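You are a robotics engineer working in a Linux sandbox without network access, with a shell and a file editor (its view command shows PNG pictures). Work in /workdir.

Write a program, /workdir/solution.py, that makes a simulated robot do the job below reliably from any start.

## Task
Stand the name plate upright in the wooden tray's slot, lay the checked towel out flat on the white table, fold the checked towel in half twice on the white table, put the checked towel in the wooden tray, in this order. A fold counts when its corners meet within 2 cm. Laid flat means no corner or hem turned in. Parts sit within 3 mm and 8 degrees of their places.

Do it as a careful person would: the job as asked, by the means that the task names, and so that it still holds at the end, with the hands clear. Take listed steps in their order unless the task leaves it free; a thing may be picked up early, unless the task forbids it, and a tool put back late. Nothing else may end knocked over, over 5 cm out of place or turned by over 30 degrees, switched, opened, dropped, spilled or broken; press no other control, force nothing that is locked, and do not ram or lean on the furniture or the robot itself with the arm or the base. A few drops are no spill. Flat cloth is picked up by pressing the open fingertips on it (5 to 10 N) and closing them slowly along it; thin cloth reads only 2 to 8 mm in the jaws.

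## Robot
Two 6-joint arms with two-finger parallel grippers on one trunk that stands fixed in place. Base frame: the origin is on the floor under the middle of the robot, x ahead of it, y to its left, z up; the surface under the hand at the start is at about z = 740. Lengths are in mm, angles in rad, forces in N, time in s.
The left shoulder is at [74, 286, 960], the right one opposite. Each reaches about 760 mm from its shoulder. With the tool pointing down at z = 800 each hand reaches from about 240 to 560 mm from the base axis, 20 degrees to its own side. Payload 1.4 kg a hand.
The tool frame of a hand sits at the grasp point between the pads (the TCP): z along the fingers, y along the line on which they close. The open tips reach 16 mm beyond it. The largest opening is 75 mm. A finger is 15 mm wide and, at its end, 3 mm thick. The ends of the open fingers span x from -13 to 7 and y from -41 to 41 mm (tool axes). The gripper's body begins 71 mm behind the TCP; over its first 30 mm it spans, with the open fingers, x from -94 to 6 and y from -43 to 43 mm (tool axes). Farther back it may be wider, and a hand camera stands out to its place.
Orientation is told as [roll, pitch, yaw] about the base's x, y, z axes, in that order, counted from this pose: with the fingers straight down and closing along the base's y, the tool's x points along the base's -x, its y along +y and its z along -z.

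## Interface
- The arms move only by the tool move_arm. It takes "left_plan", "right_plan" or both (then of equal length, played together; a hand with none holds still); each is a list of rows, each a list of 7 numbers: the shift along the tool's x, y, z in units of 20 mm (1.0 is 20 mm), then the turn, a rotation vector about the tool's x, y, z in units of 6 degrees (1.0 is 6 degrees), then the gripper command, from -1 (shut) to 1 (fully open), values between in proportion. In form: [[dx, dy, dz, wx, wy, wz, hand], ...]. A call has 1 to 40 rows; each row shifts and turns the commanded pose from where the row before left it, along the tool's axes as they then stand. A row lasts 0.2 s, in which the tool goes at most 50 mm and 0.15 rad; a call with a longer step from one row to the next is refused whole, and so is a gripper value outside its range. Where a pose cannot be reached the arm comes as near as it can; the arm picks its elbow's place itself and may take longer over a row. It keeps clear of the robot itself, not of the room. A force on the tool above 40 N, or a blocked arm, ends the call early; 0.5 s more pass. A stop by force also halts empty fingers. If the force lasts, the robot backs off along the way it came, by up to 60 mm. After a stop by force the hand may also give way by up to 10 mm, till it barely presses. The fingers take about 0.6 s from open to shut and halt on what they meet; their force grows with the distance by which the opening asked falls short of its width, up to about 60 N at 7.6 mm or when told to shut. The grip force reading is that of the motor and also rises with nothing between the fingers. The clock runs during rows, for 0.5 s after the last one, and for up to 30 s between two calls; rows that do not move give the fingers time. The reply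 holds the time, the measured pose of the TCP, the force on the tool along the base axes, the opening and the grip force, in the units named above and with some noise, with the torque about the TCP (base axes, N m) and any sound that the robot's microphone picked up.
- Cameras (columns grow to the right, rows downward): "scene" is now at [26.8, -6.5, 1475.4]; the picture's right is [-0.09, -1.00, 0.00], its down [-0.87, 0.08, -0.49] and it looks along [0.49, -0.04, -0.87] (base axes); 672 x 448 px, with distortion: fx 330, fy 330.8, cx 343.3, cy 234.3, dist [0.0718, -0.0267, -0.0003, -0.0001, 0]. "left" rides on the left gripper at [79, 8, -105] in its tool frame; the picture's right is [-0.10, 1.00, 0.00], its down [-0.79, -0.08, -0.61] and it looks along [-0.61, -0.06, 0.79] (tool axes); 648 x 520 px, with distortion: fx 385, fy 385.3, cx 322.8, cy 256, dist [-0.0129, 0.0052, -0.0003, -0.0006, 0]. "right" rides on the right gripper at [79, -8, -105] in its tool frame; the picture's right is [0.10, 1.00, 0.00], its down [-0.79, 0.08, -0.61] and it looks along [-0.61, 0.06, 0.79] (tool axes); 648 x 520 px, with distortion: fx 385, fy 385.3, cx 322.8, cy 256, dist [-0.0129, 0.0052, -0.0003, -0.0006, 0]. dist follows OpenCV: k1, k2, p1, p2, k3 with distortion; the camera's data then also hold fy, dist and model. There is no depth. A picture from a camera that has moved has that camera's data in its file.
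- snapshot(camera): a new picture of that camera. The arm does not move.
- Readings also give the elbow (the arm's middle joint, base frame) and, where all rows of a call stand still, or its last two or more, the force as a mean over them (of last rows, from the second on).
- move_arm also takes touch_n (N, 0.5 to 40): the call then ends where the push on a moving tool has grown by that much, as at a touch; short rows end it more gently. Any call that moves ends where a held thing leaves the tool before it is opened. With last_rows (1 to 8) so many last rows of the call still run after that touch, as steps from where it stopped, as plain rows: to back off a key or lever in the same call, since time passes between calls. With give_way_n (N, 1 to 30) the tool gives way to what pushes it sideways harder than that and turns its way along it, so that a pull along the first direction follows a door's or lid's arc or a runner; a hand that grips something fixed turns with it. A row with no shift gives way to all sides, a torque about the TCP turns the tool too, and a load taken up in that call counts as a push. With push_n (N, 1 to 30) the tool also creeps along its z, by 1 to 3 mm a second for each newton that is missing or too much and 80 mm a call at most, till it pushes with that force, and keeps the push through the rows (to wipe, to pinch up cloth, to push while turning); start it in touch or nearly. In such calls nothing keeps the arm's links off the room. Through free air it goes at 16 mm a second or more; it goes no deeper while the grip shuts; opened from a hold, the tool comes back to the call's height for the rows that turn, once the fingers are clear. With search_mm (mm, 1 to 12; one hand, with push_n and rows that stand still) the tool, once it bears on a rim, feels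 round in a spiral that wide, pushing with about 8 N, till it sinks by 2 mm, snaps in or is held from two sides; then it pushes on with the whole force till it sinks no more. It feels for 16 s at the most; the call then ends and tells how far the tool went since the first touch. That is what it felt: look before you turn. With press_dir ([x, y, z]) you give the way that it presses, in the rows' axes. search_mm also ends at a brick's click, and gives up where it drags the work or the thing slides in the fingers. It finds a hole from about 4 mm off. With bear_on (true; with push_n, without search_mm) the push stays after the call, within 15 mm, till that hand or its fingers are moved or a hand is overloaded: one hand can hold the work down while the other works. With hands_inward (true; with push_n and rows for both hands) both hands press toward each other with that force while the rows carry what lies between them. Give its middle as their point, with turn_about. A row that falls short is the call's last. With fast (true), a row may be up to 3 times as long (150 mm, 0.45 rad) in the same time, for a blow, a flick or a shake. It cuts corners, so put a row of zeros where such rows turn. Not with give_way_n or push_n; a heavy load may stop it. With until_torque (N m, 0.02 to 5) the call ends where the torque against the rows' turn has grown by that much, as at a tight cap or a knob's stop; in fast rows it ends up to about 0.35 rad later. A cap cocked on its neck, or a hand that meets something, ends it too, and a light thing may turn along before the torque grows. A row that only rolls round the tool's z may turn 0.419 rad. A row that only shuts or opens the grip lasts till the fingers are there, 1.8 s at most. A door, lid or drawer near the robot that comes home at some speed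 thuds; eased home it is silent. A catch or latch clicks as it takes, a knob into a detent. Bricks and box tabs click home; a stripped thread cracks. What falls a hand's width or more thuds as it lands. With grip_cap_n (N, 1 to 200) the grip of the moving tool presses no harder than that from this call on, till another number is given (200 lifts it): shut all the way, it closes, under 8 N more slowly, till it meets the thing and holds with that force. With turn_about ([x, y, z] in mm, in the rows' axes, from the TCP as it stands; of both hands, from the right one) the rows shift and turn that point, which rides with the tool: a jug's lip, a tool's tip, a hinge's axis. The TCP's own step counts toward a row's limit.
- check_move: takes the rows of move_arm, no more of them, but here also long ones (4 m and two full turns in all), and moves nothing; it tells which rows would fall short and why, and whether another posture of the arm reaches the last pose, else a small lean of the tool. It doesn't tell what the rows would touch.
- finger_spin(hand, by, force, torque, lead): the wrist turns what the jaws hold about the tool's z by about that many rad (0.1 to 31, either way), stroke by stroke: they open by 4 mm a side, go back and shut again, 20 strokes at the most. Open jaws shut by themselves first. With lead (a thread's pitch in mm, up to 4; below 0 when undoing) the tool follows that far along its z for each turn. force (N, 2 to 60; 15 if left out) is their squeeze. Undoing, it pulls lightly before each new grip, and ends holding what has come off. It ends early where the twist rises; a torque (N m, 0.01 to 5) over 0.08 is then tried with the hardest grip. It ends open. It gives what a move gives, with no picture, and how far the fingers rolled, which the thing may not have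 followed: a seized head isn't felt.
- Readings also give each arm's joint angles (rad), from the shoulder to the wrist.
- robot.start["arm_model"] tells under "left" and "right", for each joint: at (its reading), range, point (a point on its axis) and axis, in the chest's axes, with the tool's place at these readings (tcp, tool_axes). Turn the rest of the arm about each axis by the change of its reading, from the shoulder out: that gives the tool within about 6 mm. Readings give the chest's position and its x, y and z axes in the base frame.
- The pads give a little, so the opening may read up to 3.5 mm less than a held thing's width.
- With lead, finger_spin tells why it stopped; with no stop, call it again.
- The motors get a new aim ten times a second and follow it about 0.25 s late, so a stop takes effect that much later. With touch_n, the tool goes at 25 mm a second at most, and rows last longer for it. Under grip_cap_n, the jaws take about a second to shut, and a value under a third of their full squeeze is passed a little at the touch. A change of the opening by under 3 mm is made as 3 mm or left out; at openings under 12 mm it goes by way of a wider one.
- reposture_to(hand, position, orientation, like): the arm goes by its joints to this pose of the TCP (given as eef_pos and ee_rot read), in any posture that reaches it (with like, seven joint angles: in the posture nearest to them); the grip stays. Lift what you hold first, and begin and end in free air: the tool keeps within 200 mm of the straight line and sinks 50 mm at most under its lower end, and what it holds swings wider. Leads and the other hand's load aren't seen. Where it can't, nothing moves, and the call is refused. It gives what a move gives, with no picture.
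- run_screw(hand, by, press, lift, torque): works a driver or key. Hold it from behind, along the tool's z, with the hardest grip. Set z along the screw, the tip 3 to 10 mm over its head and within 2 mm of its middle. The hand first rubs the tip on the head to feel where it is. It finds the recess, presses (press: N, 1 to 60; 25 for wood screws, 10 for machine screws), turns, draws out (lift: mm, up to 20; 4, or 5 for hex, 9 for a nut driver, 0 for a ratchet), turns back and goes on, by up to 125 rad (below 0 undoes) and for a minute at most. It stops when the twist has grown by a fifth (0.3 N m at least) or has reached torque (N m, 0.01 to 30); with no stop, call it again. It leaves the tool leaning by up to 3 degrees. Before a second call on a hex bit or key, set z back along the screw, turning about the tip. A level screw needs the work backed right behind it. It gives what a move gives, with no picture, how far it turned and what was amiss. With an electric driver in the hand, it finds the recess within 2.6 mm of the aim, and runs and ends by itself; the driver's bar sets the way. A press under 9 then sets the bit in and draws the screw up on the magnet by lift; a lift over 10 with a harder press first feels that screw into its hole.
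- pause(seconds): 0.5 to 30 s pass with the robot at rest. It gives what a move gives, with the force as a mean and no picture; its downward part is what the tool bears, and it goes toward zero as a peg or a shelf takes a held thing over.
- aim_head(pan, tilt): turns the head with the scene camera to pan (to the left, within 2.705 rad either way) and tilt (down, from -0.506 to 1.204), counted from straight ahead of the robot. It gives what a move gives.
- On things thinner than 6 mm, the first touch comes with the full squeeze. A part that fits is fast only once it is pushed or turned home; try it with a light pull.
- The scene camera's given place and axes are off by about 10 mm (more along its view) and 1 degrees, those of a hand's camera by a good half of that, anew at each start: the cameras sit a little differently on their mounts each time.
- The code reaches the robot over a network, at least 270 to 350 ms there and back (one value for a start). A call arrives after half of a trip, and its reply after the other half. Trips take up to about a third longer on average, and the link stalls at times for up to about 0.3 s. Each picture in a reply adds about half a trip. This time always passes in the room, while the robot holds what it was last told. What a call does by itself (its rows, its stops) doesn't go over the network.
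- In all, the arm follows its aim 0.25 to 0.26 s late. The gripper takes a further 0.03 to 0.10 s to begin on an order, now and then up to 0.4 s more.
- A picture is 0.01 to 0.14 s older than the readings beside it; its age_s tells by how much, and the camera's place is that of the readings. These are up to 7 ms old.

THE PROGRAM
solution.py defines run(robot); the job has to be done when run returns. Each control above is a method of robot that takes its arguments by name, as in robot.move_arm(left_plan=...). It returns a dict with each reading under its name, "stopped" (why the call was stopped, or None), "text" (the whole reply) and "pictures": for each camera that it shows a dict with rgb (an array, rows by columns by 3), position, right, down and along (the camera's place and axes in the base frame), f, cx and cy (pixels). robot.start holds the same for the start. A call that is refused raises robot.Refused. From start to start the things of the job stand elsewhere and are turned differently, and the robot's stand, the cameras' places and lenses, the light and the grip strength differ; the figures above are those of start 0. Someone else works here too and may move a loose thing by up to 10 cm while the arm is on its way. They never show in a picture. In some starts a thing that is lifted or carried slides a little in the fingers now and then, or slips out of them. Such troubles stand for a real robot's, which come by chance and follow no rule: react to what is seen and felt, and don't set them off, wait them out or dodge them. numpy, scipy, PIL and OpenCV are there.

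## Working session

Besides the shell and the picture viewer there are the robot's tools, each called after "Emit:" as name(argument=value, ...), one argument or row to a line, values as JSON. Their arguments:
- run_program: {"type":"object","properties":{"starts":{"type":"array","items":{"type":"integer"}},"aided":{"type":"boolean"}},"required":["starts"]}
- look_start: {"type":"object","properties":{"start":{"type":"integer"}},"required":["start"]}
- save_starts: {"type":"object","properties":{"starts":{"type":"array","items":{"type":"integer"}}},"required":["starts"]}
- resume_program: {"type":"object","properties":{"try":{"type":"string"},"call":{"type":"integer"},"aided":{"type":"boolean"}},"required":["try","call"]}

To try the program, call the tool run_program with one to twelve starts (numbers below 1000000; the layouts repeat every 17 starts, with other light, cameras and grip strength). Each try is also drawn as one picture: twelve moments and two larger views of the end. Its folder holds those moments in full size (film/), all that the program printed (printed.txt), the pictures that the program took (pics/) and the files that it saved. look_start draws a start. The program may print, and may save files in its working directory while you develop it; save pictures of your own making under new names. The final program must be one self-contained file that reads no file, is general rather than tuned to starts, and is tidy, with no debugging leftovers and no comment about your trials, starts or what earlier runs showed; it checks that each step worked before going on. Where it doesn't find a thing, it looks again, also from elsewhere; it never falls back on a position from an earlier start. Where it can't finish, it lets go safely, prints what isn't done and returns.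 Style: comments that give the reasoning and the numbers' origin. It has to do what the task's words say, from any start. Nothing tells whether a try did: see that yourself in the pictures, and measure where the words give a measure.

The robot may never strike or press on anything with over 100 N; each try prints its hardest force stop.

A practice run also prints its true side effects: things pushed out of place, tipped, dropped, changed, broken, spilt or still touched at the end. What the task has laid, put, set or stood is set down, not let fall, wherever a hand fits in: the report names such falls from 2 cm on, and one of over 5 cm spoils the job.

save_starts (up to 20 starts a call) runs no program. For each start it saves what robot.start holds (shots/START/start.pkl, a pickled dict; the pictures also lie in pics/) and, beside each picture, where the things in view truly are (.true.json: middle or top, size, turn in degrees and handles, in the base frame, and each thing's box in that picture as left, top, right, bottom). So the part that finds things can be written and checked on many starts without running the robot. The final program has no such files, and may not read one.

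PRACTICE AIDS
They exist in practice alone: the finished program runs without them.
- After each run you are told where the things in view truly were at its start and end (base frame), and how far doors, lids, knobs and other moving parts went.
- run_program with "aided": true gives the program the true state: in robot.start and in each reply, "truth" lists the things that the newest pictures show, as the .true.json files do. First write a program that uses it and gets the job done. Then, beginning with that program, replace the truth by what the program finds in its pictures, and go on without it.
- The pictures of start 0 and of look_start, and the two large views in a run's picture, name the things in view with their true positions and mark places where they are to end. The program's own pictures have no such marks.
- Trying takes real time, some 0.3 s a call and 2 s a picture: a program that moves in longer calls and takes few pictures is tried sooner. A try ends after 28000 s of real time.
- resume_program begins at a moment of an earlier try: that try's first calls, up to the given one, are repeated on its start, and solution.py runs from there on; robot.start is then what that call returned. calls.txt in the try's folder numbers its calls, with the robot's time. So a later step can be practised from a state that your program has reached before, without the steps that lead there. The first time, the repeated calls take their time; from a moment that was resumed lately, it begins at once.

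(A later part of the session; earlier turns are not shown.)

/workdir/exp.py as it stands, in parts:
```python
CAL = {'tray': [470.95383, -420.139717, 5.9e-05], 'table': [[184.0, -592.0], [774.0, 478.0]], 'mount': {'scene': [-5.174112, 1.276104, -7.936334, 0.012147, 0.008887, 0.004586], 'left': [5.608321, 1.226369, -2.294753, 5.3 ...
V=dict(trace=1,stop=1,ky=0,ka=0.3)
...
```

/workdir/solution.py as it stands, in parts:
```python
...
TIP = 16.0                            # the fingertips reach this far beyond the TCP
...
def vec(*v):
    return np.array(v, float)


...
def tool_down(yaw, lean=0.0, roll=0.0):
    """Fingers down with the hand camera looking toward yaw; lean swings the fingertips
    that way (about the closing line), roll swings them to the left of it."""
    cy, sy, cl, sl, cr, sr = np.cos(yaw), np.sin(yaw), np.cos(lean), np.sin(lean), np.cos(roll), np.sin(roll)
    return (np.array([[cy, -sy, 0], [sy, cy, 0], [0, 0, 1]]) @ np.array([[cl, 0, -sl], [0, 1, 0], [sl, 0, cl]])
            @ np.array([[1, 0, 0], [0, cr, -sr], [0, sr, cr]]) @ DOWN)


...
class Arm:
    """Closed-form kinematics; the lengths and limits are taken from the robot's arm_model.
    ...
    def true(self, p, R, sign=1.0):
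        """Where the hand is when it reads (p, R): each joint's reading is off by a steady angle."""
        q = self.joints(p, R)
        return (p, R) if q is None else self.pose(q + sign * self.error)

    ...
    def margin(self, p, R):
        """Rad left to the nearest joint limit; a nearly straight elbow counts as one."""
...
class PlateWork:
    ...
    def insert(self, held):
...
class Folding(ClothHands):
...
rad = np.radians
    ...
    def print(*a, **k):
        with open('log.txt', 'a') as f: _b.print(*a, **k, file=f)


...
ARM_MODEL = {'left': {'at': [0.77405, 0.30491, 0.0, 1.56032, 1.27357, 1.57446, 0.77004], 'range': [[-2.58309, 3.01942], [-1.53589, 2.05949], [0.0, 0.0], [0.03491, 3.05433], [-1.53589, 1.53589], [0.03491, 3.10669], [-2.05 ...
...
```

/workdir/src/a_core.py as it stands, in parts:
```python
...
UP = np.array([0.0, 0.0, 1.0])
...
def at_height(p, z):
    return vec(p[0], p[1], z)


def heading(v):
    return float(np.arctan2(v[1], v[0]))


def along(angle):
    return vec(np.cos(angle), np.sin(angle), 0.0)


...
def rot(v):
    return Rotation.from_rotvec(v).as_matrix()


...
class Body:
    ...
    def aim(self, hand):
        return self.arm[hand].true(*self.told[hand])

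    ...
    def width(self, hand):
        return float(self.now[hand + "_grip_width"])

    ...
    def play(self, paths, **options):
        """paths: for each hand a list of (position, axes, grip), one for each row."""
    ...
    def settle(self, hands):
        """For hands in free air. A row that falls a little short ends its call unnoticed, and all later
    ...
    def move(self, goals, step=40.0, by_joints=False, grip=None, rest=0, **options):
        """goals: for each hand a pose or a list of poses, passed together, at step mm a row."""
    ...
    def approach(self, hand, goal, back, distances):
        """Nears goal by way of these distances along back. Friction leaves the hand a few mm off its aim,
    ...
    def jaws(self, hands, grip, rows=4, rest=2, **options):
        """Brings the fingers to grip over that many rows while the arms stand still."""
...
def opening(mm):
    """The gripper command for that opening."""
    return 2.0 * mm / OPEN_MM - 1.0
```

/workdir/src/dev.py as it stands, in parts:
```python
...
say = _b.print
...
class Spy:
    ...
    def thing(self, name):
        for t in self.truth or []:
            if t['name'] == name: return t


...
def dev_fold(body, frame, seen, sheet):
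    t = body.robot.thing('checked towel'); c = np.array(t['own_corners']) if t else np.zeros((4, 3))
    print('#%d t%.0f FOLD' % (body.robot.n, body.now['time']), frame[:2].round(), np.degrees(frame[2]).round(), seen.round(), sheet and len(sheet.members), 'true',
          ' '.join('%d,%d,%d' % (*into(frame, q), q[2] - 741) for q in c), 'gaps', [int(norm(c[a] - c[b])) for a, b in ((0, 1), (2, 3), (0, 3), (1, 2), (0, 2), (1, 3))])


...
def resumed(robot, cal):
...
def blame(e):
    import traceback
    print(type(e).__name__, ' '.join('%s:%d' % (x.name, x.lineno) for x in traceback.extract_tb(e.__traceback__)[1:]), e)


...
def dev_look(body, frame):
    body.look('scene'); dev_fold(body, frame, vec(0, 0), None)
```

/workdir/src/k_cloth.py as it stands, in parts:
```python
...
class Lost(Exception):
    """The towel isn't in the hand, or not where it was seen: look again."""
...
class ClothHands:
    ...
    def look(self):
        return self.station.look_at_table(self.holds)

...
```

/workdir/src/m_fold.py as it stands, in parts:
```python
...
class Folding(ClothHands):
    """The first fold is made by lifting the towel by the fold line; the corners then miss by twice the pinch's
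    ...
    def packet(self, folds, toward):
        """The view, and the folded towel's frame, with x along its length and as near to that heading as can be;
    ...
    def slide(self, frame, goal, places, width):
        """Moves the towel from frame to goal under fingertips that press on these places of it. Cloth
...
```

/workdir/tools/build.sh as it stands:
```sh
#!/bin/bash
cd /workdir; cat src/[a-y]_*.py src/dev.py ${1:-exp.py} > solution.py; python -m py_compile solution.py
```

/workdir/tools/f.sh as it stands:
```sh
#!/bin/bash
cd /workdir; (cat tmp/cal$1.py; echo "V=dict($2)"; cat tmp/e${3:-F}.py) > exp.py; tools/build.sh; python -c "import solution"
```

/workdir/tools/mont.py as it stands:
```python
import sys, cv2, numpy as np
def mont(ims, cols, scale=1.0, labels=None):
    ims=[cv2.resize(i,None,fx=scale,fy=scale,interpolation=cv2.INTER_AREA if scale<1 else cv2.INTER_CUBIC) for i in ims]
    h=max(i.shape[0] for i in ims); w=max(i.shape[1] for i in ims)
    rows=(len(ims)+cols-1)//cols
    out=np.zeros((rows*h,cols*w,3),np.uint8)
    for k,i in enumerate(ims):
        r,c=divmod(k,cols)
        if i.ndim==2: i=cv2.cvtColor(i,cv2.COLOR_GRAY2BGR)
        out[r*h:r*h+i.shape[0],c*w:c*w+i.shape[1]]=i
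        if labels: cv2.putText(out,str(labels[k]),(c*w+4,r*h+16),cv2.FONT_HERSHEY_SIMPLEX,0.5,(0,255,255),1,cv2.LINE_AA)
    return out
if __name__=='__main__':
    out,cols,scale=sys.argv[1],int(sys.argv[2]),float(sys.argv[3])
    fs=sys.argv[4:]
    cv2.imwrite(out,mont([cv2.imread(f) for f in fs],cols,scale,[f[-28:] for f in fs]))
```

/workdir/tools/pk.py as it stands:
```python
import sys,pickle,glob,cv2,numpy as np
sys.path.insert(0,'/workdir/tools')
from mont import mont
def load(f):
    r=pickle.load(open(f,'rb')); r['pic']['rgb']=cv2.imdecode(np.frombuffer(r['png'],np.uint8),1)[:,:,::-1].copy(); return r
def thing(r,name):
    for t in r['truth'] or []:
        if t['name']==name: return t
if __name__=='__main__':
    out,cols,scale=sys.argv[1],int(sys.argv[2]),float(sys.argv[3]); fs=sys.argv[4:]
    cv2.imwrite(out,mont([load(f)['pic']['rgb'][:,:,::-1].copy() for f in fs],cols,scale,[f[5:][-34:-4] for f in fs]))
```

View /workdir/tmp/a.png

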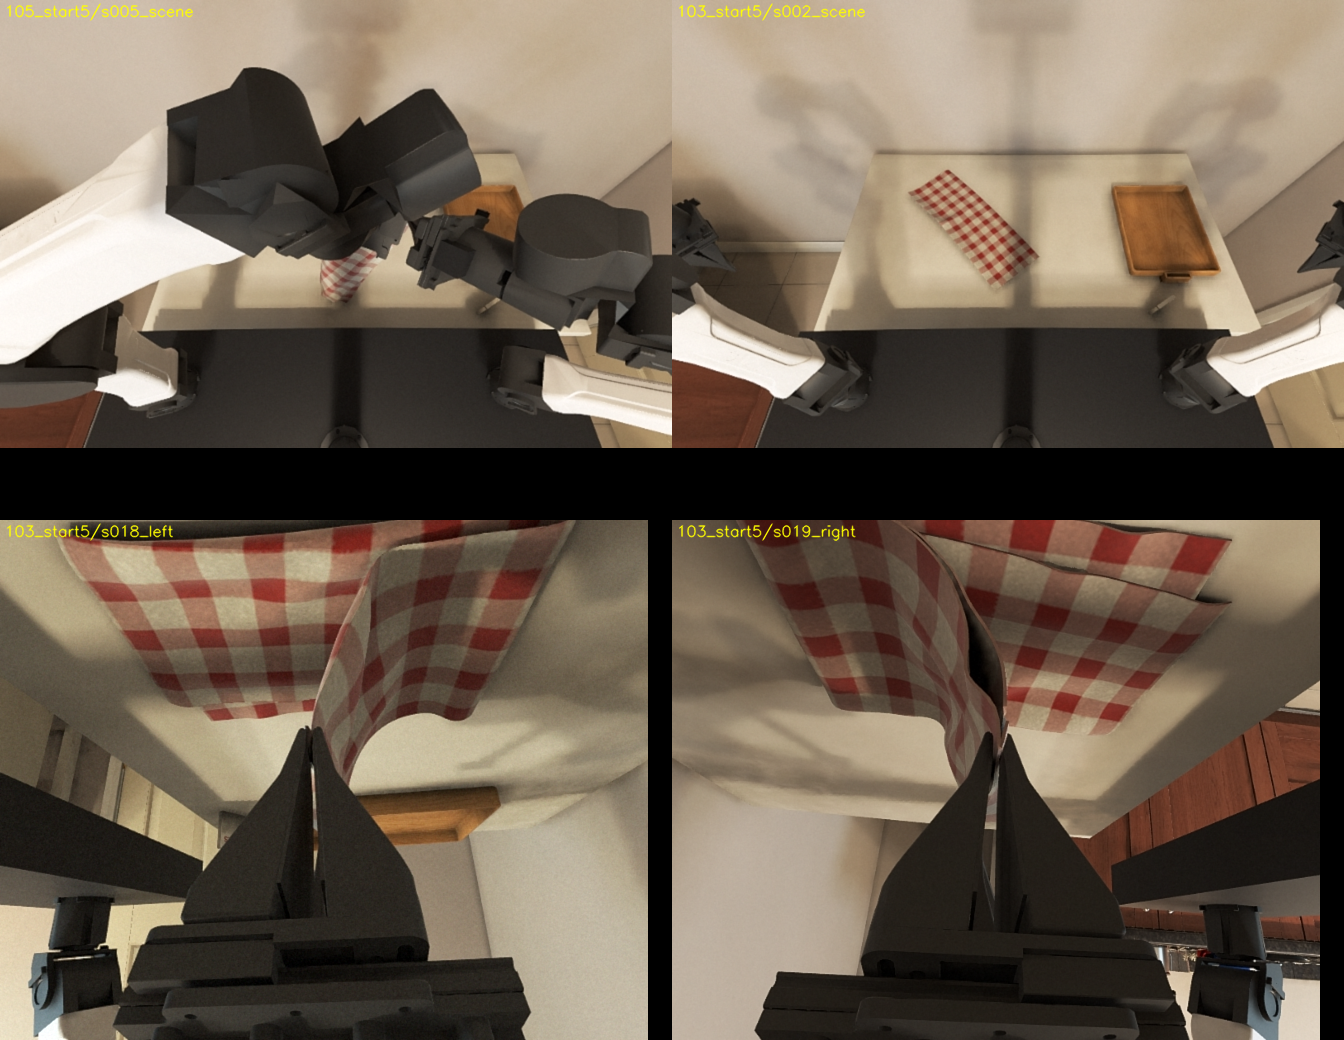

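View /workdir/runs/105_start5/film.png

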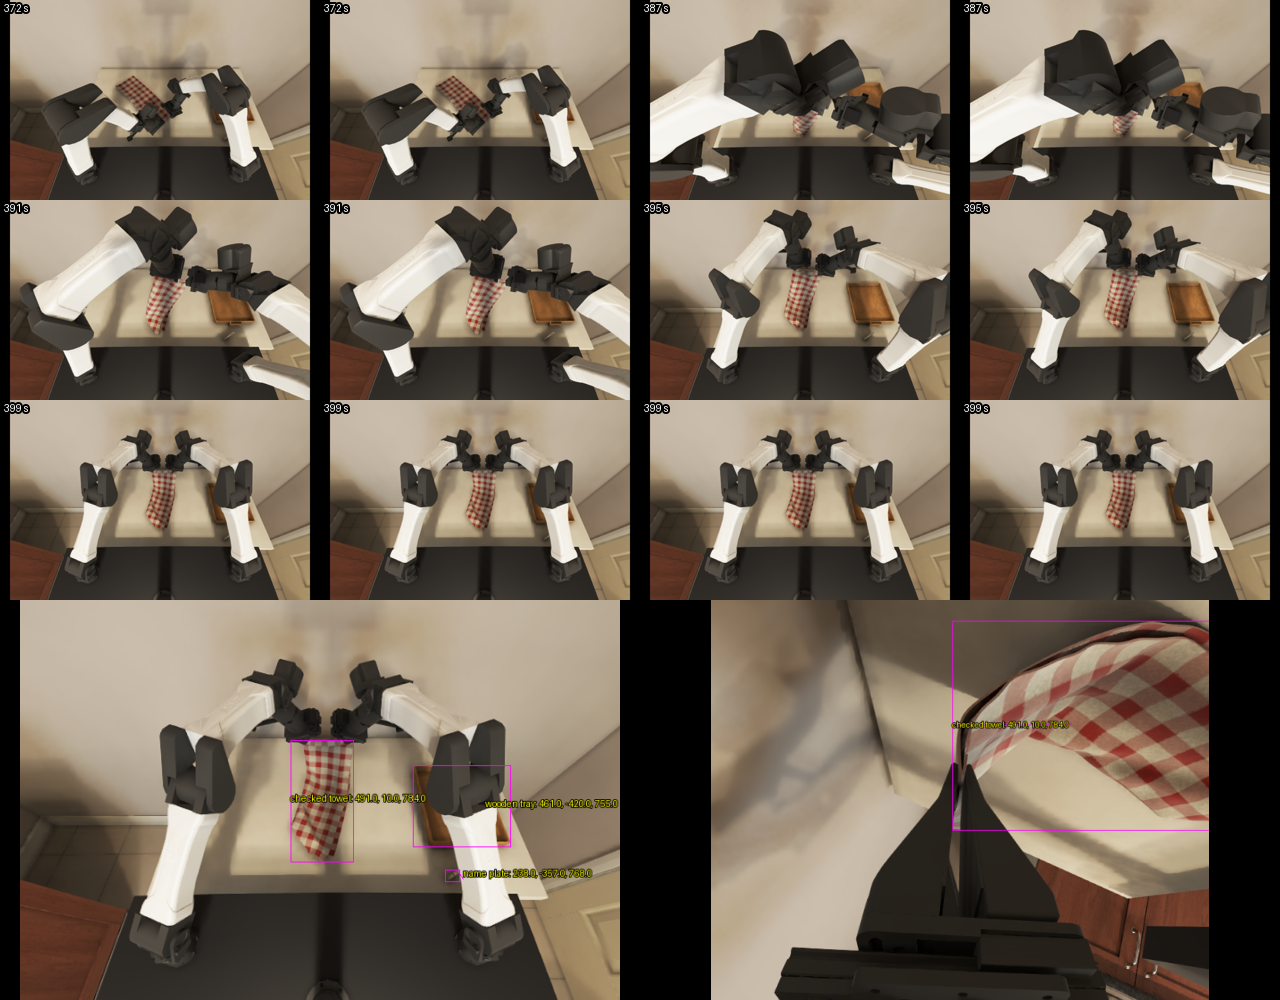

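```bash
cd /workdir
cat tmp/q5.py | head -20; cat tools/off.py | head -30; cat tmp/cal57_5.py; sed -n 1,311p src/j_job.py
```

```text
import sys; sys.path.insert(0,'/workdir'); sys.path.insert(0,'/workdir/tools')
from solution import *
arm={h:Arm(ARM_MODEL[h],vec(0,0,960)) for h in HANDS}
for h in HANDS: arm[h].error=np.array(CAL['error'][h])
def test(x,y,z,yaw,sl):
    for t in np.arange(0,95,5):
        P=facing(across(vec(x,y,rad(yaw)),END_SPAN),rad(yaw),z,rad(sl),-rad(t))
        if all(arm[h].fits(*P[h]) for h in HANDS): return '%3d'%t
    return '  -'
for z in (950,1050,1163):
  for sl in (0,20):
    for yaw in (180,200,220):
        print(z,sl,yaw,' | '.join(' '.join(test(x,y,z,yaw,sl) for x in (250,300,350,400,450,500,550)) for y in (0,-70,-140)))
"""offline helpers: the program's namespace and a Body without a robot"""
import sys,glob,pickle,types; sys.path.insert(0,'/workdir/tools')
from pk import load,thing
from mont import mont
src=''.join(open(f).read() for f in sorted(glob.glob('/workdir/src/[a-z]_*.py')))
exec(compile(src,'sol','exec'),globals())
np.set_printoptions(precision=1,suppress=True,linewidth=220)
def body(i=0):
    return Body(types.SimpleNamespace(start=pickle.load(open(f'/workdir/shots/{i%17}/start.pkl','rb'))))
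def views(b,pat):
    rs=[load(f) for f in sorted(glob.glob(pat))]
    vs=[b.correct(View(r['pic'],r['cam'])) for r in rs]
    for v,r in zip(vs,rs):
        v.rec=r
        if v.camera in HANDS: v.opening=r['state'].get(v.camera+'_grip_width',75)
    return vs
def dots(v,uv,col=(0,255,0),im=None,r=1):
    im=v.rgb[:,:,::-1].copy() if im is None else im
    for p in np.reshape(uv,(-1,2)): cv2.circle(im,(int(p[0]*8),int(p[1]*8)),r*8,col,-1,cv2.LINE_AA,3)
    return im
def calibrated(i,run='024'):
    cal=pickle.load(open('/workdir/tmp/cal.pkl','rb')); b=body(i); t,b.mount,e=cal[i]
    for h in HANDS: b.arm[h].error=e[h]
    vs=views(b,f'/workdir/runs/{run}_start{i}/s*.pkl')
    for h in HANDS: b.fingers[h]=find_fingers([v for v in vs[:9] if v.camera==h])[1]
    return b,[b.correct(v) for v in vs],t
def plane(v,o,a,c,ha,hc,res):
    A,C=np.meshgrid(np.arange(-ha,ha+1e-6,res),np.arange(-hc,hc+1e-6,res))
    uv=v.project(o+A[...,None]*a+C[...,None]*c).astype(np.float32)
    return cv2.remap(v.rgb[:,:,::-1].copy(),uv[...,0],uv[...,1],cv2.INTER_CUBIC)
CAL = {'tray': [470.95383, -420.139717, 5.9e-05], 'table': [[184.0, -592.0], [774.0, 478.0]], 'mount': {'scene': [-5.174112, 1.276104, -7.936334, 0.012147, 0.008887, 0.004586], 'left': [5.608321, 1.226369, -2.294753, 5.3e-05, -0.00836, -0.004813], 'right': [-0.159121, -1.249999, -0.712735, -0.004183, 0.001761, -0.001017]}, 'error': {'left': [0.003282, -0.001238, -0.000891, 0.000281, 0.014219, 0.010861], 'right': [0.005673, -0.006524, 0.003487, -0.019399, 0.016856, 0.02409]}, 'seat': {'left': ([78.206486, 7.505403, -104.85001], [[-0.097325, -0.786862, -0.609407], [0.995253, -0.076701, -0.059911], [0.000399, -0.612345, 0.790591]]), 'right': ([78.728486, -8.120744, -105.576082], [[0.095925, -0.787028, -0.609414], [0.995388, 0.075464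, 0.059222], [-0.000621, -0.612284, 0.790638]])}}


# ---------------------------------------------------------------- the robot at the table

PRESS = 16.0               # the soft arm turns this overtravel into the 5 to 10 N that a pinch needs
HEAD_TILT = 1.05           # with the head straight, the scene camera then sees the whole table


class Station:
    """The robot with calibrated cameras, and where the tray stands."""

    def __init__(self, robot):
        self.robot, self.body = robot, Body(robot)
        self.tray = self.table = self.near = self.surveyed = None

    def park(self, hands=HANDS):
        """Beside the table's near corners the arms hide nothing from the scene camera."""
        goals = {h: (vec(250, SIDE[h] * 520, 980), tool_down(SIDE[h] * np.pi / 4)) for h in hands}
        goals = {h: goal for h, goal in goals.items() if norm(self.body.aim(h)[0] - goal[0]) > 15}
        if goals:
            self.body.move(goals, step=45, by_joints=True)
            self.body.settle(goals)

    def hand_view(self, hand, tip, yaw, lean=0.0):
        pose = self.body.arm[hand].reach(tip, np.radians(yaw), np.radians(lean))
        if pose is None:
            return None
        self.body.move({hand: pose}, step=45, by_joints=True, grip=1.0)
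        return self.body.look(hand)

    def head_view(self, pan=0.0):
        self.robot.aim_head(pan=float(pan), tilt=HEAD_TILT)
        return self.body.look("scene")

    def find_tray(self):
        """With the head straight first, then turned to either side."""
        for pan in (0.0, -0.6, 0.6, -0.3):
            view = self.head_view(pan)
            tray = tray_pose(view)
            if tray is not None:
                return tray, view
        raise Trouble("the wooden tray is not to be seen")

    def survey(self):
        """Shows the tray to all three cameras and calibrates them on it. Turning the head brings the
        tray to the part of the scene picture where the towel will be."""
        self.park()
        for _ in range(3):
            tray, first = self.find_tray()
            x, y, side = tray[0], tray[1], np.sign(tray[1])
            self.near = "left" if side > 0 else "right"
            far = OTHER[self.near]
            views = [first] + [self.head_view(heading(tray) + side * turn) for turn in (-0.1, 0.45)]
            self.robot.aim_head(pan=0.0, tilt=HEAD_TILT)
            views += [self.hand_view(far, vec(min(x - 110, 380), side * min(abs(y) - 340, 40), 880), 0),   # for the fingertips
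                      self.hand_view(far, vec(min(x - 130, 370), side * min(abs(y) - 170, 130), 1020), side * 50, 10),
                      self.hand_view(far, vec(min(x - 20, 450), side * min(abs(y) - 220, 130), 980), side * 90, 15)]
            self.park([far])
            views += [self.hand_view(self.near, vec(x - 110, y - side * 300, 880), -side * 10),
                      self.hand_view(self.near, vec(x - 80, y - side * 50, 930), side * 90),
                      self.hand_view(self.near, vec(x - 130, y, 840), 0, -15),
                      self.hand_view(self.near, vec(x - 130, y, 950), 0)]
            self.park([self.near])
            if norm((self.find_tray()[0] - tray) * (1, 1, 150)) > 5:
                continue                                    # it was moved meanwhile
            self.surveyed = [view for view in views if view is not None], tray
            self.tray, agreeing = calibrate(self.body, *self.surveyed)
            if len(agreeing) >= 6 and len(set(agreeing)) == 3:
                self.table = find_table(self.body.correct(first), self.tray)
                return
        raise Trouble("the cameras do not agree on the tray")

    def look_at_table(self, holding=()):
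        """The table from above, with the free hands out of the way. The tray may have been moved."""
        self.park([hand for hand in HANDS if hand not in holding])
        view = self.body.look("scene")
        tray = None if holding else tray_pose(view)
        if tray is not None:
            self.tray = tray
        return Top(view, self.table, self.tray)

    def feel_table(self):
        """A pinch needs both fingertips level within a degree, which the cameras alone don't give. So
        each hand bears on the bare table with one fingertip and then the other, in two directions."""
        body, touches = self.body, []
        for hand in HANDS:
            base = body.arm[hand].base[:2]
            for _ in range(3):
                spots = self.look_at_table().bare(70)
                spots = spots[(np.linalg.norm(spots - base, axis=1) < 450) & (spots[:, 0] > 280)]
                if not len(spots):
                    break
                spot = spots[np.linalg.norm(spots - vec(420, SIDE[hand] * 150), axis=1).argmin()]
                felt = []
                for yaw in (0.0, -SIDE[hand] * np.pi / 2):
                    for side in (-1, 1):
                        R = tool_down(yaw, 0.0, side * np.radians(-5))
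                        p = at_height(spot, TABLE_Z) - TIP * R[:, 2]
                        if side < 0:
                            body.move({hand: (p + 45 * UP, R)}, by_joints=True, grip=1.0)
                        body.move({hand: [(p + 12 * UP, R)] * (side < 0) + [(p - PRESS * UP, R)]}, step=9, rest=2)
                        felt.append((hand, side, body.reading(hand)))
                    body.move({hand: (p + 60 * UP, R)}, step=20)
                if np.linalg.norm(self.look_at_table().bare(50) - spot, axis=1).min() < 5:    # and it still is bare
                    touches += felt
                    break
        calibrate(body, *self.surveyed, touches)

    def clear(self, hand, poses, grip):
        """Whether the arm passes these poses without meeting a limit or the robot's stand."""
        if min(self.body.arm[hand].margin(*pose) for pose in poses) < 0.1:
            return False
        rows, (p0, R0) = [], self.body.told[hand]
        for p, R in (self.body.arm[hand].read(*pose) for pose in poses):
            rows.append([float(v) for v in np.r_[R0.T @ (p - p0) / ROW_MM, rotvec(R0.T @ R) / ROW_RAD, grip]])
            p0, R0 = p, R
        return "fall short" not in self.robot.check_move(**{hand + "_plan": rows})["text"]


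# ---------------------------------------------------------------- step 1: the name plate

SURE = 0.55                # the lettering scores 0.7 to 0.9, other things under 0.4
PAD = vec(-3, 0, 8)        # the middle of the pads' last 16 mm, tool axes
PLATE_GRIP = vec(0, 0, 16)     # 12 mm under the top edge: the fingertips stay above the slot's box
SPARE = vec(3, 0, 0)           # room for the last corrections


class PlateWork:
    """The plate is held by its two narrow edges: so the hand gets to it even under the stand's
    overhang, and its camera sees the plate's foot and the slot together."""

    def __init__(self, station):
        self.station, self.body, self.hand = station, station.body, station.near

    def run(self):
        plate = None
        for _ in range(5):
            held, plate = self.pick_up(plate or self.search()), None
            if held is None:
                continue
            if abs(held[1][0, 2]) > np.sin(np.radians(19)):
                plate = self.stand_down(held)       # the camera sees it edge-on: take it anew in the open
            elif self.insert(held):
                return
        raise Trouble("the name plate does not stand in its slot")

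    def search(self):
        """Looks along the strip before the tray, then along the rest of the table."""
        x, y, side = self.station.tray[0], self.station.tray[1], SIDE[self.hand]
        for back, aside in ((110, 110), (110, 20), (110, -70), (150, 60), (150, -30), (60, 200), (150, 200),
                            (110, -160), (0, 110), (0, 200), (110, 300), (0, 300), (110, 400), (0, 400)):
            view = self.station.hand_view(self.hand, vec(max(x - back, 270), y - side * aside, 865), side * 90)
            score, plate = (0, None) if view is None else Lettering(view).find()
            if score > SURE:
                facing_ahead = self.body.arm[self.hand].reach(self.body.tip(self.hand) + 10 * UP, 0.0, -0.2)
                self.body.move({self.hand: facing_ahead}, by_joints=True)
                return plate
        raise Trouble("the name plate is not to be seen")

    def pose_at(self, plate, lean, away, up):
        """The grasp pose with that lean (degrees), shifted away from the robot and up; None if the
        arm can't get there."""
        yaw = wrap(heading(plate[1][:, 1]) - self.station.tray[2], np.pi) + self.station.tray[2]
        R = tool_down(yaw, np.radians(lean))
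        p = plate[0] + plate[1] @ PLATE_GRIP - R @ PAD + vec(away, 0, up)
        way = [p + vec(50, 0, 30), p - 30 * R[:, 2] - SPARE, p - SPARE]
        return (p, R) if self.station.clear(self.hand, [(point, R) for point in way], 1.0) else None

    def look_closely(self, plate):
        """From the robot's side or, where the stand is in the way, from behind."""
        for option in ((-15, 10, 37), (-39, 64, 30), (0, 0, 38)):
            pose = self.pose_at(plate, *option)
            if pose is not None:
                way = [(pose[0] + (40, 0, 20), pose[1])] if norm(self.body.aim(self.hand)[0] - pose[0]) > 70 else []
                self.body.move({self.hand: way + [pose]}, step=30, by_joints=True, rest=1)
                score, seen = Lettering(self.body.look(self.hand)).find()
                print("hover %.2f" % score, seen and seen[0] - plate[0])
                if score > SURE:
                    return seen
        return None

    def shift(self, by, **options):
        p, R = self.body.aim(self.hand)
        self.body.move({self.hand: (p + by, R)}, **options)

    def pick_up(self, plate):
        """Returns the plate's pose in tool axes, or None if it isn't in the hand."""
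        body, hand = self.body, self.hand
        for _ in range(3):                          # till two looks agree: the plate may be moved meanwhile
            before, plate = plate, self.look_closely(plate)
            if plate is None:
                self.shift(vec(40, 0, 25))
                return None
            if norm(plate[0] - before[0]) < 10:
                break
        # Leaning the hand away from the robot, and taking the plate lower, keeps it clear of the stand.
        options = (-15, 0, 0), (-15, 4, 0), (-33, 0, -8), (-39, 4, -16), (-5, 0, 0), (10, 0, 0)
        poses = (self.pose_at(plate, *option) for option in options)
        p, R = next((pose for pose in poses if pose is not None), (None, None))
        if p is None:
            raise Trouble("the name plate is out of reach")
        body.approach(hand, (p, R), -R[:, 2], (36, 27, 0))
        body.jaws([hand], opening(2 * PLATE_HALF[0] - 10), rows=8)
        body.jaws([hand], -1.0, rows=1, rest=1)
        p, R = body.pose(hand)
        held = R.T @ (plate[0] - p) * (1, 0, 1), R.T @ plate[1]
        if not self.holding():
            body.jaws([hand], 1.0)
        self.shift(-42 * R[:, 2], step=12)
        if not self.holding():
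            self.shift(vec(40, 0, 20))
            return None
        return held

    def holding(self):
        return abs(self.body.width(self.hand) - 2 * PLATE_HALF[0] + 1.5) < 4

    def carry_pose(self, held, foot, yaw):
        """The hand's pose that holds the plate upright across yaw, with its foot's middle at foot."""
        across = heading((self.body.pose(self.hand)[1] @ held[1])[:, 1])
        R = rot(UP * (across + wrap(yaw - across, np.pi) - np.pi / 2)) @ held[1].T
        return foot + PLATE_HALF[2] * UP - R @ held[0], R

    def let_go(self):
        """Stops pressing, opens, and draws the fingers out along their length."""
        (p, R), (aim, _) = self.body.pose(self.hand), self.body.aim(self.hand)
        self.shift((p - aim) * (1, 1, 0.7))
        self.body.jaws([self.hand], 1.0)
        self.shift(-45 * R[:, 2], step=15)

    def stand_down(self, held):
        """Stands the plate on the table in front of the slot and returns its pose."""
        tray = self.station.tray
        foot = np.r_[out_of(tray, (BOX_X - 38, 0)), TABLE_Z]
        goal = self.carry_pose(held, foot, tray[2])
        self.body.move({self.hand: (goal[0] + 38 * UP, goal[1])}, step=15)
        self.body.approach(self.hand, goal, UP, (12, 6, -7))
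        self.let_go()
        return standing_plate(*foot[:2], tray[2] - np.pi / 2)

    def sight(self, held):
        """Holds the plate just behind the slot, where one picture shows both: the camera's errors then
        cancel. Returns the plate's pose in the hand and the slot's, or None for the slot."""
        body, hand, tray = self.body, self.hand, self.station.tray
        mouth = np.r_[out_of(tray, (BOX_X, 0)), BOX_Z]
        for behind in (36, 44):
            body.move({hand: self.carry_pose(held, mouth + behind * along(tray[2]) + 14 * UP, tray[2])}, step=20, rest=1)
            view = body.look(hand)
            p, R = view.tool
            plate, slot = find_held_plate(view, (p + R @ held[0], R @ held[1])), find_slot(view, tray)
            print("slot", slot and (slot[0] - mouth, np.degrees(slot[1] - tray[2]).round(1)), "plate", plate and (R.T @ (plate[0] - p) - held[0], np.degrees(rotvec(held[1].T @ R.T @ plate[1]))))
            if plate is not None:
                held = R.T @ (plate[0] - p), R.T @ plate[1]
                if slot is not None:
                    break
        return held, slot

    def enter(self, held, slot):
        """Lowers the plate into the slot; True if it is in. From 9 mm on it can't topple any more,
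        and pulling it out askew could lift the light tray."""
        body, hand = self.body, self.hand
        goal = self.carry_pose(held, *slot)
        body.move({hand: (goal[0] + 17 * UP, goal[1])}, step=12)
        body.approach(hand, goal, UP, (12, 8, 4))
        print("off", body.pose(hand)[0] - goal[0])

        def depth():
            return goal[0][2] - body.pose(hand)[0][2]

        # The soft arm turns 8 mm of overtravel into about 4 N: light enough to slide the foot about on the rim.
        self.shift(-12 * UP, step=3, rest=1)
        p, R = body.aim(hand)
        print("depth %.1f" % depth())
        for aside in (0, 3.5, -3.5):
            if depth() < 4:
                sweep = [(p + rot(UP * slot[1]) @ vec(ahead, aside, 0), R) for ahead in (-5, 5, 0)]
                body.move({hand: sweep}, step=1.2, rest=1)
                print("sweep %.1f" % depth())
        if depth() >= 4:
            self.shift(-(SLOT_DEPTH - 2) * UP, step=4, rest=1)
        print("in %.1f" % depth())
        return depth() > 9

    def insert(self, held):
        body, hand = self.body, self.hand
        for _ in range(5):
            held, slot = self.sight(held)
            if not self.holding():
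                return False
            if slot is None:                          # the tray has been moved
                self.shift(80 * UP)
                self.station.park([hand])
                self.station.tray = self.station.find_tray()[0]
                body.move({hand: self.carry_pose(held, at_height(self.station.tray, 880) - (110, 0, 0),
                                                 self.station.tray[2])}, by_joints=True)
            elif self.enter(held, slot):
                self.let_go()
                return self.seated(slot)
            else:
                body.move({hand: self.carry_pose(held, slot[0] + 16 * UP, slot[1])}, step=8)
        raise Trouble("the name plate does not go into the slot")

    def seated(self, slot):
        """The lettering must show where it is when the plate stands on the slot's floor."""
        def pose_of(x, y, yaw):
            return vec(x, y, slot[0][2] - SLOT_DEPTH + PLATE_HALF[2]), rot(UP * yaw)

        lettering = Lettering(self.body.look(self.hand))
        score, plate = lettering.refine(pose_of, np.r_[slot[0][:2], slot[1] - np.pi / 2])
        print("seated %.2f" % score, plate[0] - slot[0])
        return score > SURE and norm((plate[0] - slot[0])[:2]) < 6
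```

```bash
cd /workdir && cat > tmp/q6.py <<'E'
import sys; sys.path.insert(0,'/workdir'); sys.path.insert(0,'/workdir/tools')
from solution import *
arm=Arm(ARM_MODEL['left'],vec(0,0,960))
# fingers at heading hd, rolled r from vertical; camera side by sign
def R_(hd,r,s): return tool_down(rad(hd)-s*np.pi/2,0,s*rad(r))
def m(x,y,hd,r,s):
    R=R_(hd,r,s); p=vec(x,y,741)-TIP*R[:,2]
    return arm.margin(p,R)
for r in (55,45,35):
  print('roll',r)
  for y in (440,540,640):
    out=[]
    for x in (300,350,400,450,500):
        ok=[hd for hd in range(-90,1,5) if m(x,y,hd,r,-1)>0.1]
        out.append('%4s'%(ok[0] if ok else '-'))
    print(y,' '.join(out))
print('lay: heading range')
for r in (55,):
  for y in (15,115,215):
    out=[]
    for x in (300,350,400,450,500):
        ok=[hd for hd in range(0,121,5) if m(x,y,hd,r,1)>0.1]
        out.append('%9s'%(str((ok[0],ok[-1])) if ok else '-'))
    print(y,' '.join(out))
print(np.degrees(arm.limits).round(), arm.upper,arm.fore,arm.link,arm.tcp,np.degrees(arm.crank))
E
python tmp/q6.py; python - <<'E'
import json,glob
for t in json.load(open(glob.glob('/workdir/shots/5/pics/*scene*.true.json')[0])): print(t)
E
```

```text
roll 55
440  -90  -80  -75  -70  -60
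540  -60  -55  -55  -50  -40
640  -35  -35  -30  -25  -20
roll 45
440  -90  -90  -85  -80  -65
540  -75  -65  -60  -50  -45
640  -40  -40  -30  -25  -20
roll 35
440  -90  -90  -90  -90  -70
540  -90  -85  -70  -55  -45
640  -50  -45  -35  -25  -15
lay: heading range
15   (0, 45)   (0, 45)   (0, 45)   (0, 40)   (0, 35)
115   (0, 75)   (0, 70)   (0, 65)   (0, 60)   (0, 55)
215  (5, 105)   (0, 95)   (0, 85)   (0, 80)   (0, 70)
[[-143.  143.]
 [ -88.  118.]
 [   2.  175.]
 [ -88.   88.]
 [ -88.   88.]
 [-118.  118.]] 263.9835032724583 252.25960834029695 74.01017309467555 [ 44.    0.  166.3] 13.756591175783853
time_s
things
```

```bash
cd /workdir && cat > tmp/eG.py <<'E'
def ends(r):
    c=np.array(r.thing('checked towel')['own_corners'])[:,:2]; o=np.argsort(c[:,1]); return c[o[2:]].mean(0),c[o[:2]].mean(0)
def face(th,skew,pitch,yaw=0.0):
    return rot(UP*yaw)@rot(vec(th-np.pi/2,0,0))@tool_down(0,skew)@rot(vec(pitch,0,0))
def run(robot):
    r,s=resumed(robot,CAL); f=Folding(s); b=s.body; h='left'; arm=b.arm[h]; a=V.get('a',0)
    edge=480; over=V.get('over',32); skew=rad(V.get('skew',40)); P=rad(V.get('P',36)); bite=V.get('bite',24)
    try:
        if a==0:
            top,frame=f.packet(1,rad(90)); A,B=ends(r); sgn=V.get('sgn',-1)
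            goal=frame+(0,edge+over-A[1],0); goal[2]=rad(90)
            f.slide(frame,goal,{h:(150,0)},70)
            dev_fold(b,vec(0,0,0),vec(0,0),None)
        A,B=ends(r); yaw=heading(A-B)-np.pi/2; ax=along(yaw+np.pi/2)
        c=np.array(r.thing('checked towel')['own_corners']); sp=np.sign(c[:,0].mean()-r.thing('checked towel')['middle'][0]) if 'middle' in r.thing('checked towel') else 1
        off=-sp*V.get('v',78)*along(yaw)
        def pose(tip,th,pitch):
            R=face(th,skew,pitch,yaw); return tip-TIP*R[:,2],R
        sg=1 if face(0,skew,P)[2,2]<0 else -1
        if a<=1:
            tip=at_height(A,741)+off-bite*ax; tip[1]=max(tip[1],edge+8); bite=(at_height(A,741)-tip)@ax
            p,R=pose(tip,0,sg*P); print('margin',arm.margin(p,R),'bite',bite,'z',R[:,2]*100,'x',R[:,0]*100)
            b.move({h:(p+50*ax+90*UP,R)},by_joints=True,grip=opening(V.get('w',40))); b.settle([h])
            b.move({h:(p+50*ax,R)},step=15)
            b.approach(h,(p,R),ax,(30,14,0)); b.look(h); print('tip off',b.tip(h)-tip)
            b.jaws([h],-1.0,rows=5); b.look(h); print('w',b.width(h))
        if V.get('z',9)>1:
            goal=at_height(B,748)+off+bite*ax; start=b.tip(h); mid=(goal+start)/2; H=V.get('H',165); half=(start-goal)/2
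            def at(sd):
                s_=rad(sd); tip=mid+half*np.cos(s_)*(1,1,0)+UP*(H*np.sin(s_)**V.get('e',0.9)+(start[2]-mid[2])*np.cos(s_))
                th=np.interp(sd,(0,30,80,120,150,180),rad(V.get('th',(0,50,90,115,150,180))))
                k=sg if sd<90 else -sg
                for pitch in rad(np.arange(0,60,2)):
                    p,R=pose(tip,th,k*pitch); hull=p+np.array([(x,y,z) for y in (-45,45) for x,z in ((-94,-71),(6,-71),(50,-90),(100,-100))])@R.T
                    if hull[:,2].min()>750 and arm.margin(p,R)>0.08: return p,R
                raise Lost('no pose %d'%sd)
            for part in ((10,20,30,45,60,75,90),(105,120,135,150),(158,166),(173,180)):
                b.move({h:[at(x) for x in part]},step=14,rest=1); b.look(h); dev_look(b,vec(0,0,0))
            print('tip off',b.tip(h)-goal, b.width(h))
            p,R=b.aim(h); up=R[:,1]*np.sign(R[2,1])
            b.play({h:[(p+w/2*up,R,opening(w+3)) for w in (0,5,10,14,14)]})
            p,R=b.aim(h); b.move({h:[(p-50*ax,R),(p-60*ax+60*UP,R)]},step=10); b.look(h); dev_fold(b,vec(0,0,0),vec(0,0),None)
            f.packet(2,rad(90))
    except Exception as e: blame(e); say('not done', repr(e))
    say(V,''.join(l for l in open('log.txt') if 'offset' not in l and 'level' not in l)[-4500:])
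E
tools/f.sh 57_5 "z=1" G; python - <<'E'
import pickle,glob
r=pickle.load(open('/workdir/runs/103_start5/s002_scene.pkl','rb'))
for t in r['truth']: print(t)
E
```

```text
{'name': 'name plate', 'centre': [238.0, -357.0, 768.0], 'size': [56.0, 8.0, 56.0], 'yaw': -58.0, 'tilt': 0, 'foot_top_z': [740.0, 796.0]}
{'name': 'checked towel', 'centre': [499.0, 131.0, 742.0], 'corners': [[602.0, 334.0, 755.0], [283.0, 53.0, 742.0], [382.0, -69.0, 743.0], [709.0, 228.0, 741.0]], 'top_z': 755.0, 'own_corners': [[382.0, -69.0, 743.0], [384.0, -67.0, 741.0], [709.0, 228.0, 741.0], [708.0, 221.0, 743.0]], 'lies_open': 0.51}
{'name': 'white table', 'top': [480.0, -55.0, 740.0], 'size': [1070.0, 590.0], 'yaw': -90.0}
{'name': 'linen tray', 'top': [470.0, -420.0, 746.0], 'size': [213.0, 278.0], 'yaw': -90.0}
{'name': 'wooden tray', 'centre': [461.0, -420.0, 755.0], 'size': [225.0, 308.0, 30.0], 'yaw': -90.0, 'tilt': 0, 'foot_top_z': [740.0, 770.0]}
```

```bash
cd /workdir && sed -i "s/sp=np.sign(c\[:,0\].mean()-r.thing('checked towel')\['middle'\]\[0\]) if 'middle' in r.thing('checked towel') else 1/sp=np.sign(c[:,0].mean()-r.thing('checked towel')['centre'][0])/" tmp/eG.py && tools/f.sh 57_5 "z=9" G
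```

```text
(no output)
```

Emit:
resume_program(
  try="101_start5",
  call=149,
  aided=true,
)

```text
start 5: the program ran to its end; ended at 393 s after 32 calls; force stops 0; side effects: none; picture: runs/106_start5/film.png
truly, at the start (base frame, mm): name plate middle [238.0, -357.0, 768.0], turned -58.0 degrees; checked towel middle [447.0, 238.0, 759.0], its own corners [[408.0, 245.0, 741.0], [339.0, 164.0, 770.0], [445.0, 144.0, 741.0], [608.0, 287.0, 741.0]], 30% lying open; white table top [480.0, -55.0, 740.0], turned -90.0 degrees; linen tray top [470.0, -420.0, 746.0], turned -90.0 degrees; wooden tray middle [461.0, -420.0, 755.0], turned -90.0 degrees
truly, at the end (base frame, mm): name plate middle [238.0, -357.0, 768.0], turned -58.0 degrees; checked towel middle [419.0, 172.0, 745.0], its own corners [[492.0, 73.0, 742.0], [491.0, 77.0, 741.0], [470.0, 63.0, 747.0], [434.0, 79.0, 744.0]], 26% lying open; white table top [480.0, -55.0, 740.0], turned -90.0 degrees; linen tray top [470.0, -420.0, 746.0], turned -90.0 degrees; wooden tray middle [461.0, -420.0, 755.0], turned -90.0 degrees
{'z': 9} #2 t334 FOLD [431. 155.] 89.0 [437. 157.] 44 true -219,-71,2 -216,-70,0 216,-65,0 211,-68,2 gaps [3, 6, 431, 433, 436, 428]
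#6 t346 FOLD [0. 0.] 0.0 [0. 0.] None true 490,66,2 489,70,0 496,503,-12 500,501,-1 gaps [4, 11, 435, 433, 437, 431]
margin 0.6235370000926427 bite 15.533582154003613 z [ 50.8 -63.  -58.8] x [-77.8 -62.8  -0. ]
tip off [ 0.3 -0.6  0.3]
w 2.7
#17 t371 FOLD [0. 0.] 0.0 [0. 0.] None true 492,75,2 491,78,0 472,251,181 411,245,146 gaps [3, 70, 237, 251, 251, 235]
#20 t376 FOLD [0. 0.] 0.0 [0. 0.] None true 492,75,2 491,78,0 452,73,67 418,84,40 gaps [3, 44, 83, 77, 76, 83]
#23 t379 FOLD [0. 0.] 0.0 [0. 0.] None true 492,74,2 491,78,0 456,64,15 431,79,3 gaps [4, 31, 61, 40, 39, 60]
#26 t382 FOLD [0. 0.] 0.0 [0. 0.] None true 493,74,2 492,78,0 463,63,5 432,80,3 gaps [4, 35, 61, 33, 32, 60]
tip off [3.9 1.5 5.2] 2.7
#29 t388 FOLD [0. 0.] 0.0 [0. 0.] None true 492,73,1 491,77,0 470,63,6 434,79,3 gaps [4, 39, 58, 25, 24, 57]
  settle l 32 1.0
#32 t392 FOLD [423. 171.] 93.0 [223. 167.] 23 true -100,-64,1 -96,-63,0 -109,-41,6 -91,-6,3 gaps [4, 39, 58, 25, 24, 57]
```

```bash
cd /workdir && ls runs/106_start5/*.pkl; python tools/pk.py tmp/a.png 4 0.6 runs/106_start5/s0{11,13,15,16,18,19,21,22,24,25,29,32}_*.pkl 2>&1 | tail -1; cat runs/106_start5/calls.txt | tail -34 | cut -c1-100
```

```text
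runs/106_start5/cal.pkl
runs/106_start5/s002_scene.pkl
runs/106_start5/s012_left.pkl
runs/106_start5/s014_left.pkl
runs/106_start5/s016_left.pkl
runs/106_start5/s017_scene.pkl
runs/106_start5/s019_left.pkl
runs/106_start5/s020_scene.pkl
runs/106_start5/s022_left.pkl
runs/106_start5/s023_scene.pkl
runs/106_start5/s025_left.pkl
runs/106_start5/s026_scene.pkl
runs/106_start5/s029_left.pkl
runs/106_start5/s032_scene.pkl
FileNotFoundError: [Errno 2] No such file or directory: 'runs/106_start5/s011_*.pkl'
148 332.7 s move_arm
149 333.0 s snapshot
150 334.5 s pause
151 334.8 s snapshot
152 338.3 s move_arm
153 340.8 s move_arm
154 344.3 s move_arm
155 346.1 s move_arm
156 348.8 s move_arm
157 351.0 s move_arm
158 352.8 s move_arm
159 354.5 s move_arm
160 356.1 s move_arm
161 356.4 s snapshot
162 364.4 s move_arm
163 364.7 s snapshot
164 370.9 s move_arm
165 371.2 s snapshot
166 371.7 s snapshot
167 376.1 s move_arm
168 376.4 s snapshot
169 376.9 s snapshot
170 378.9 s move_arm
171 379.3 s snapshot
172 379.8 s snapshot
173 381.8 s move_arm
174 382.2 s snapshot
175 382.6 s snapshot
176 384.6 s move_arm
177 387.5 s move_arm
178 387.8 s snapshot
179 391.4 s move_arm
180 392.5 s reposture_to
181 392.9 s snapshot
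```

```bash
cd /workdir && python tools/pk.py tmp/a.png 4 0.62 runs/106_start5/s0{12,14,16,17,19,20,22,23,25,26,29,32}_*.pkl
```

```text
(no output)
```

View /workdir/tmp/a.png

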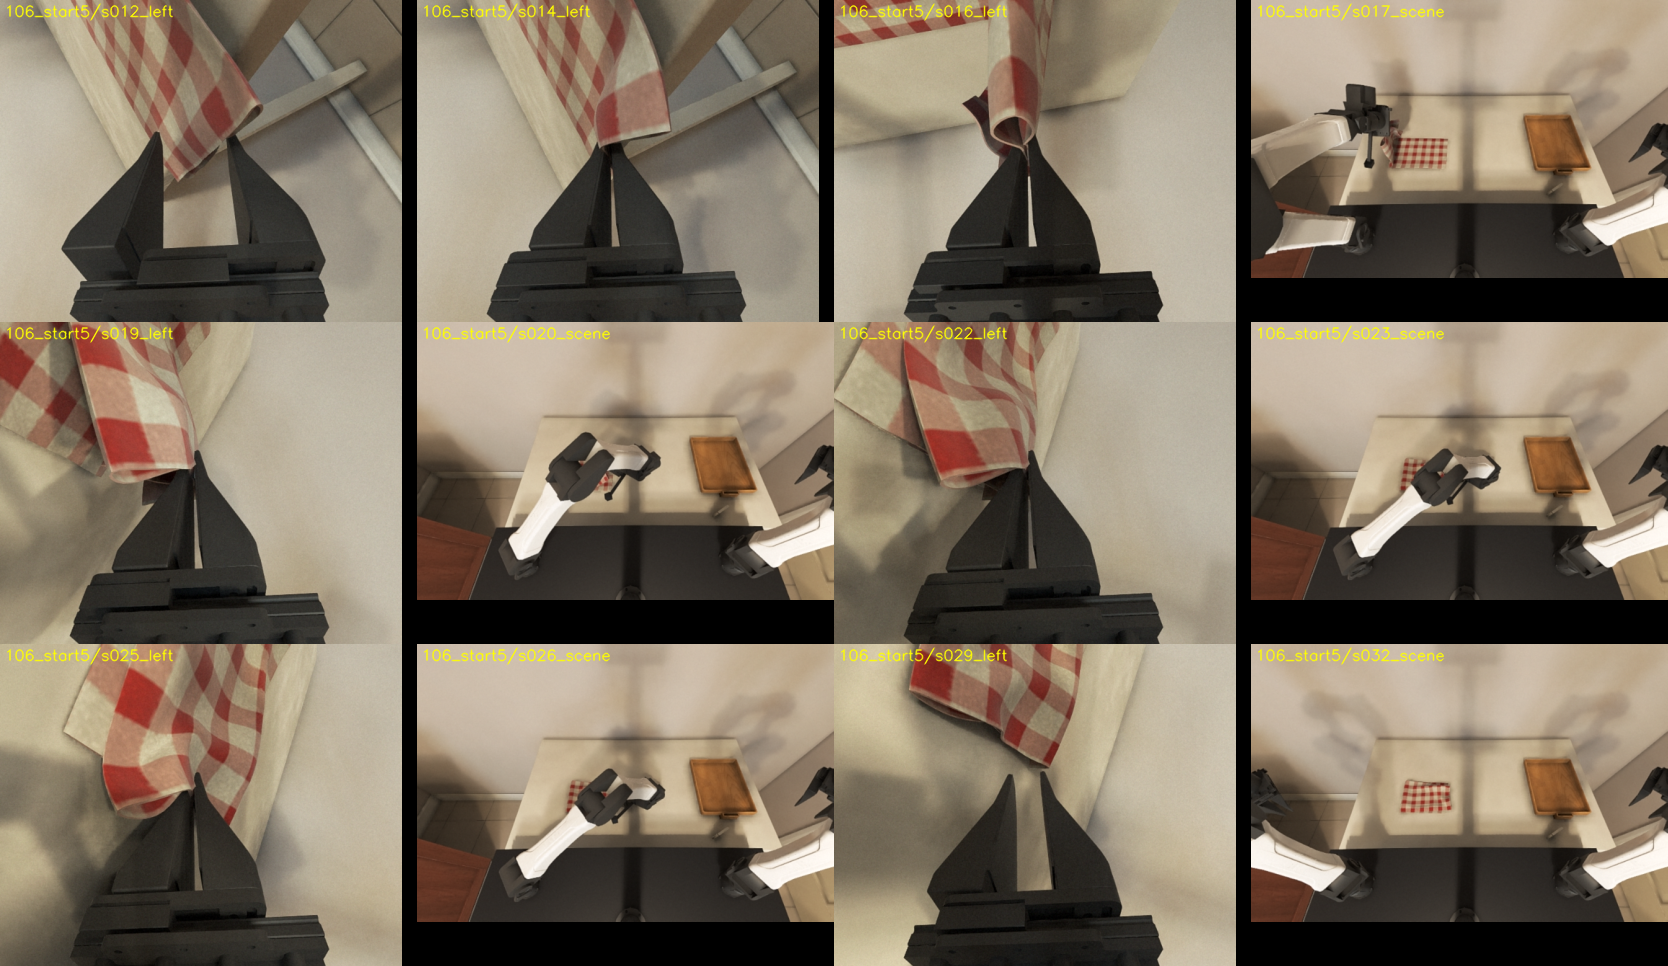

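```bash
cd /workdir; tools/f.sh 57_5 "a=1,v=28" G
```

```text
(no output)
```

Emit:
resume_program(
  try="106_start5",
  call=155,
  aided=true,
)

```text
start 5: the program ran to its end; ended at 393 s after 26 calls; force stops 0; side effects: none; picture: runs/107_start5/film.png
truly, at the start (base frame, mm): name plate middle [238.0, -357.0, 768.0], turned -58.0 degrees; checked towel middle [447.0, 238.0, 759.0], its own corners [[408.0, 245.0, 741.0], [339.0, 164.0, 770.0], [445.0, 144.0, 741.0], [608.0, 287.0, 741.0]], 30% lying open; white table top [480.0, -55.0, 740.0], turned -90.0 degrees; linen tray top [470.0, -420.0, 746.0], turned -90.0 degrees; wooden tray middle [461.0, -420.0, 755.0], turned -90.0 degrees
truly, at the end (base frame, mm): name plate middle [238.0, -357.0, 768.0], turned -58.0 degrees; checked towel middle [433.0, 182.0, 746.0], its own corners [[492.0, 79.0, 742.0], [491.0, 83.0, 741.0], [511.0, 72.0, 743.0], [510.0, 75.0, 741.0]], 26% lying open; white table top [480.0, -55.0, 740.0], turned -90.0 degrees; linen tray top [470.0, -420.0, 746.0], turned -90.0 degrees; wooden tray middle [461.0, -420.0, 755.0], turned -90.0 degrees
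{'a': 1, 'v': 28} margin 0.5401331736911903 bite 14.554694964848057 z [ 50.8 -63.  -58.8] x [-77.8 -62.8  -0. ]
tip off [ 1.  -0.2  1.1]
w 3.5
#12 t372 FOLD [0. 0.] 0.0 [0. 0.] None true 490,77,2 489,80,0 488,302,176 493,286,190 gaps [3, 21, 281, 283, 284, 280]
#15 t378 FOLD [0. 0.] 0.0 [0. 0.] None true 490,77,2 489,80,0 486,122,109 491,102,103 gaps [3, 21, 104, 116, 116, 105]
#18 t380 FOLD [0. 0.] 0.0 [0. 0.] None true 490,77,2 489,80,0 488,98,66 492,80,55 gaps [3, 21, 53, 68, 67, 55]
#21 t383 FOLD [0. 0.] 0.0 [0. 0.] None true 490,77,2 490,80,0 490,90,19 490,70,8 gaps [3, 22, 9, 21, 21, 12]
tip off [3.3 2.9 8.5] 3.5
#24 t388 FOLD [0. 0.] 0.0 [0. 0.] None true 491,78,1 490,81,0 499,70,18 498,62,1 gaps [3, 18, 17, 22, 20, 20]
#26 t393 FOLD [430. 179.] 92.0 [217. 171.] 16 true -102,-58,1 -98,-57,0 -109,-77,2 -106,-76,0 gaps [4, 3, 18, 22, 20, 20]
```

```bash
cd /workdir; python tools/pk.py tmp/a.png 4 0.62 runs/107_start5/s0*_*.pkl
```

```text
(no output)
```

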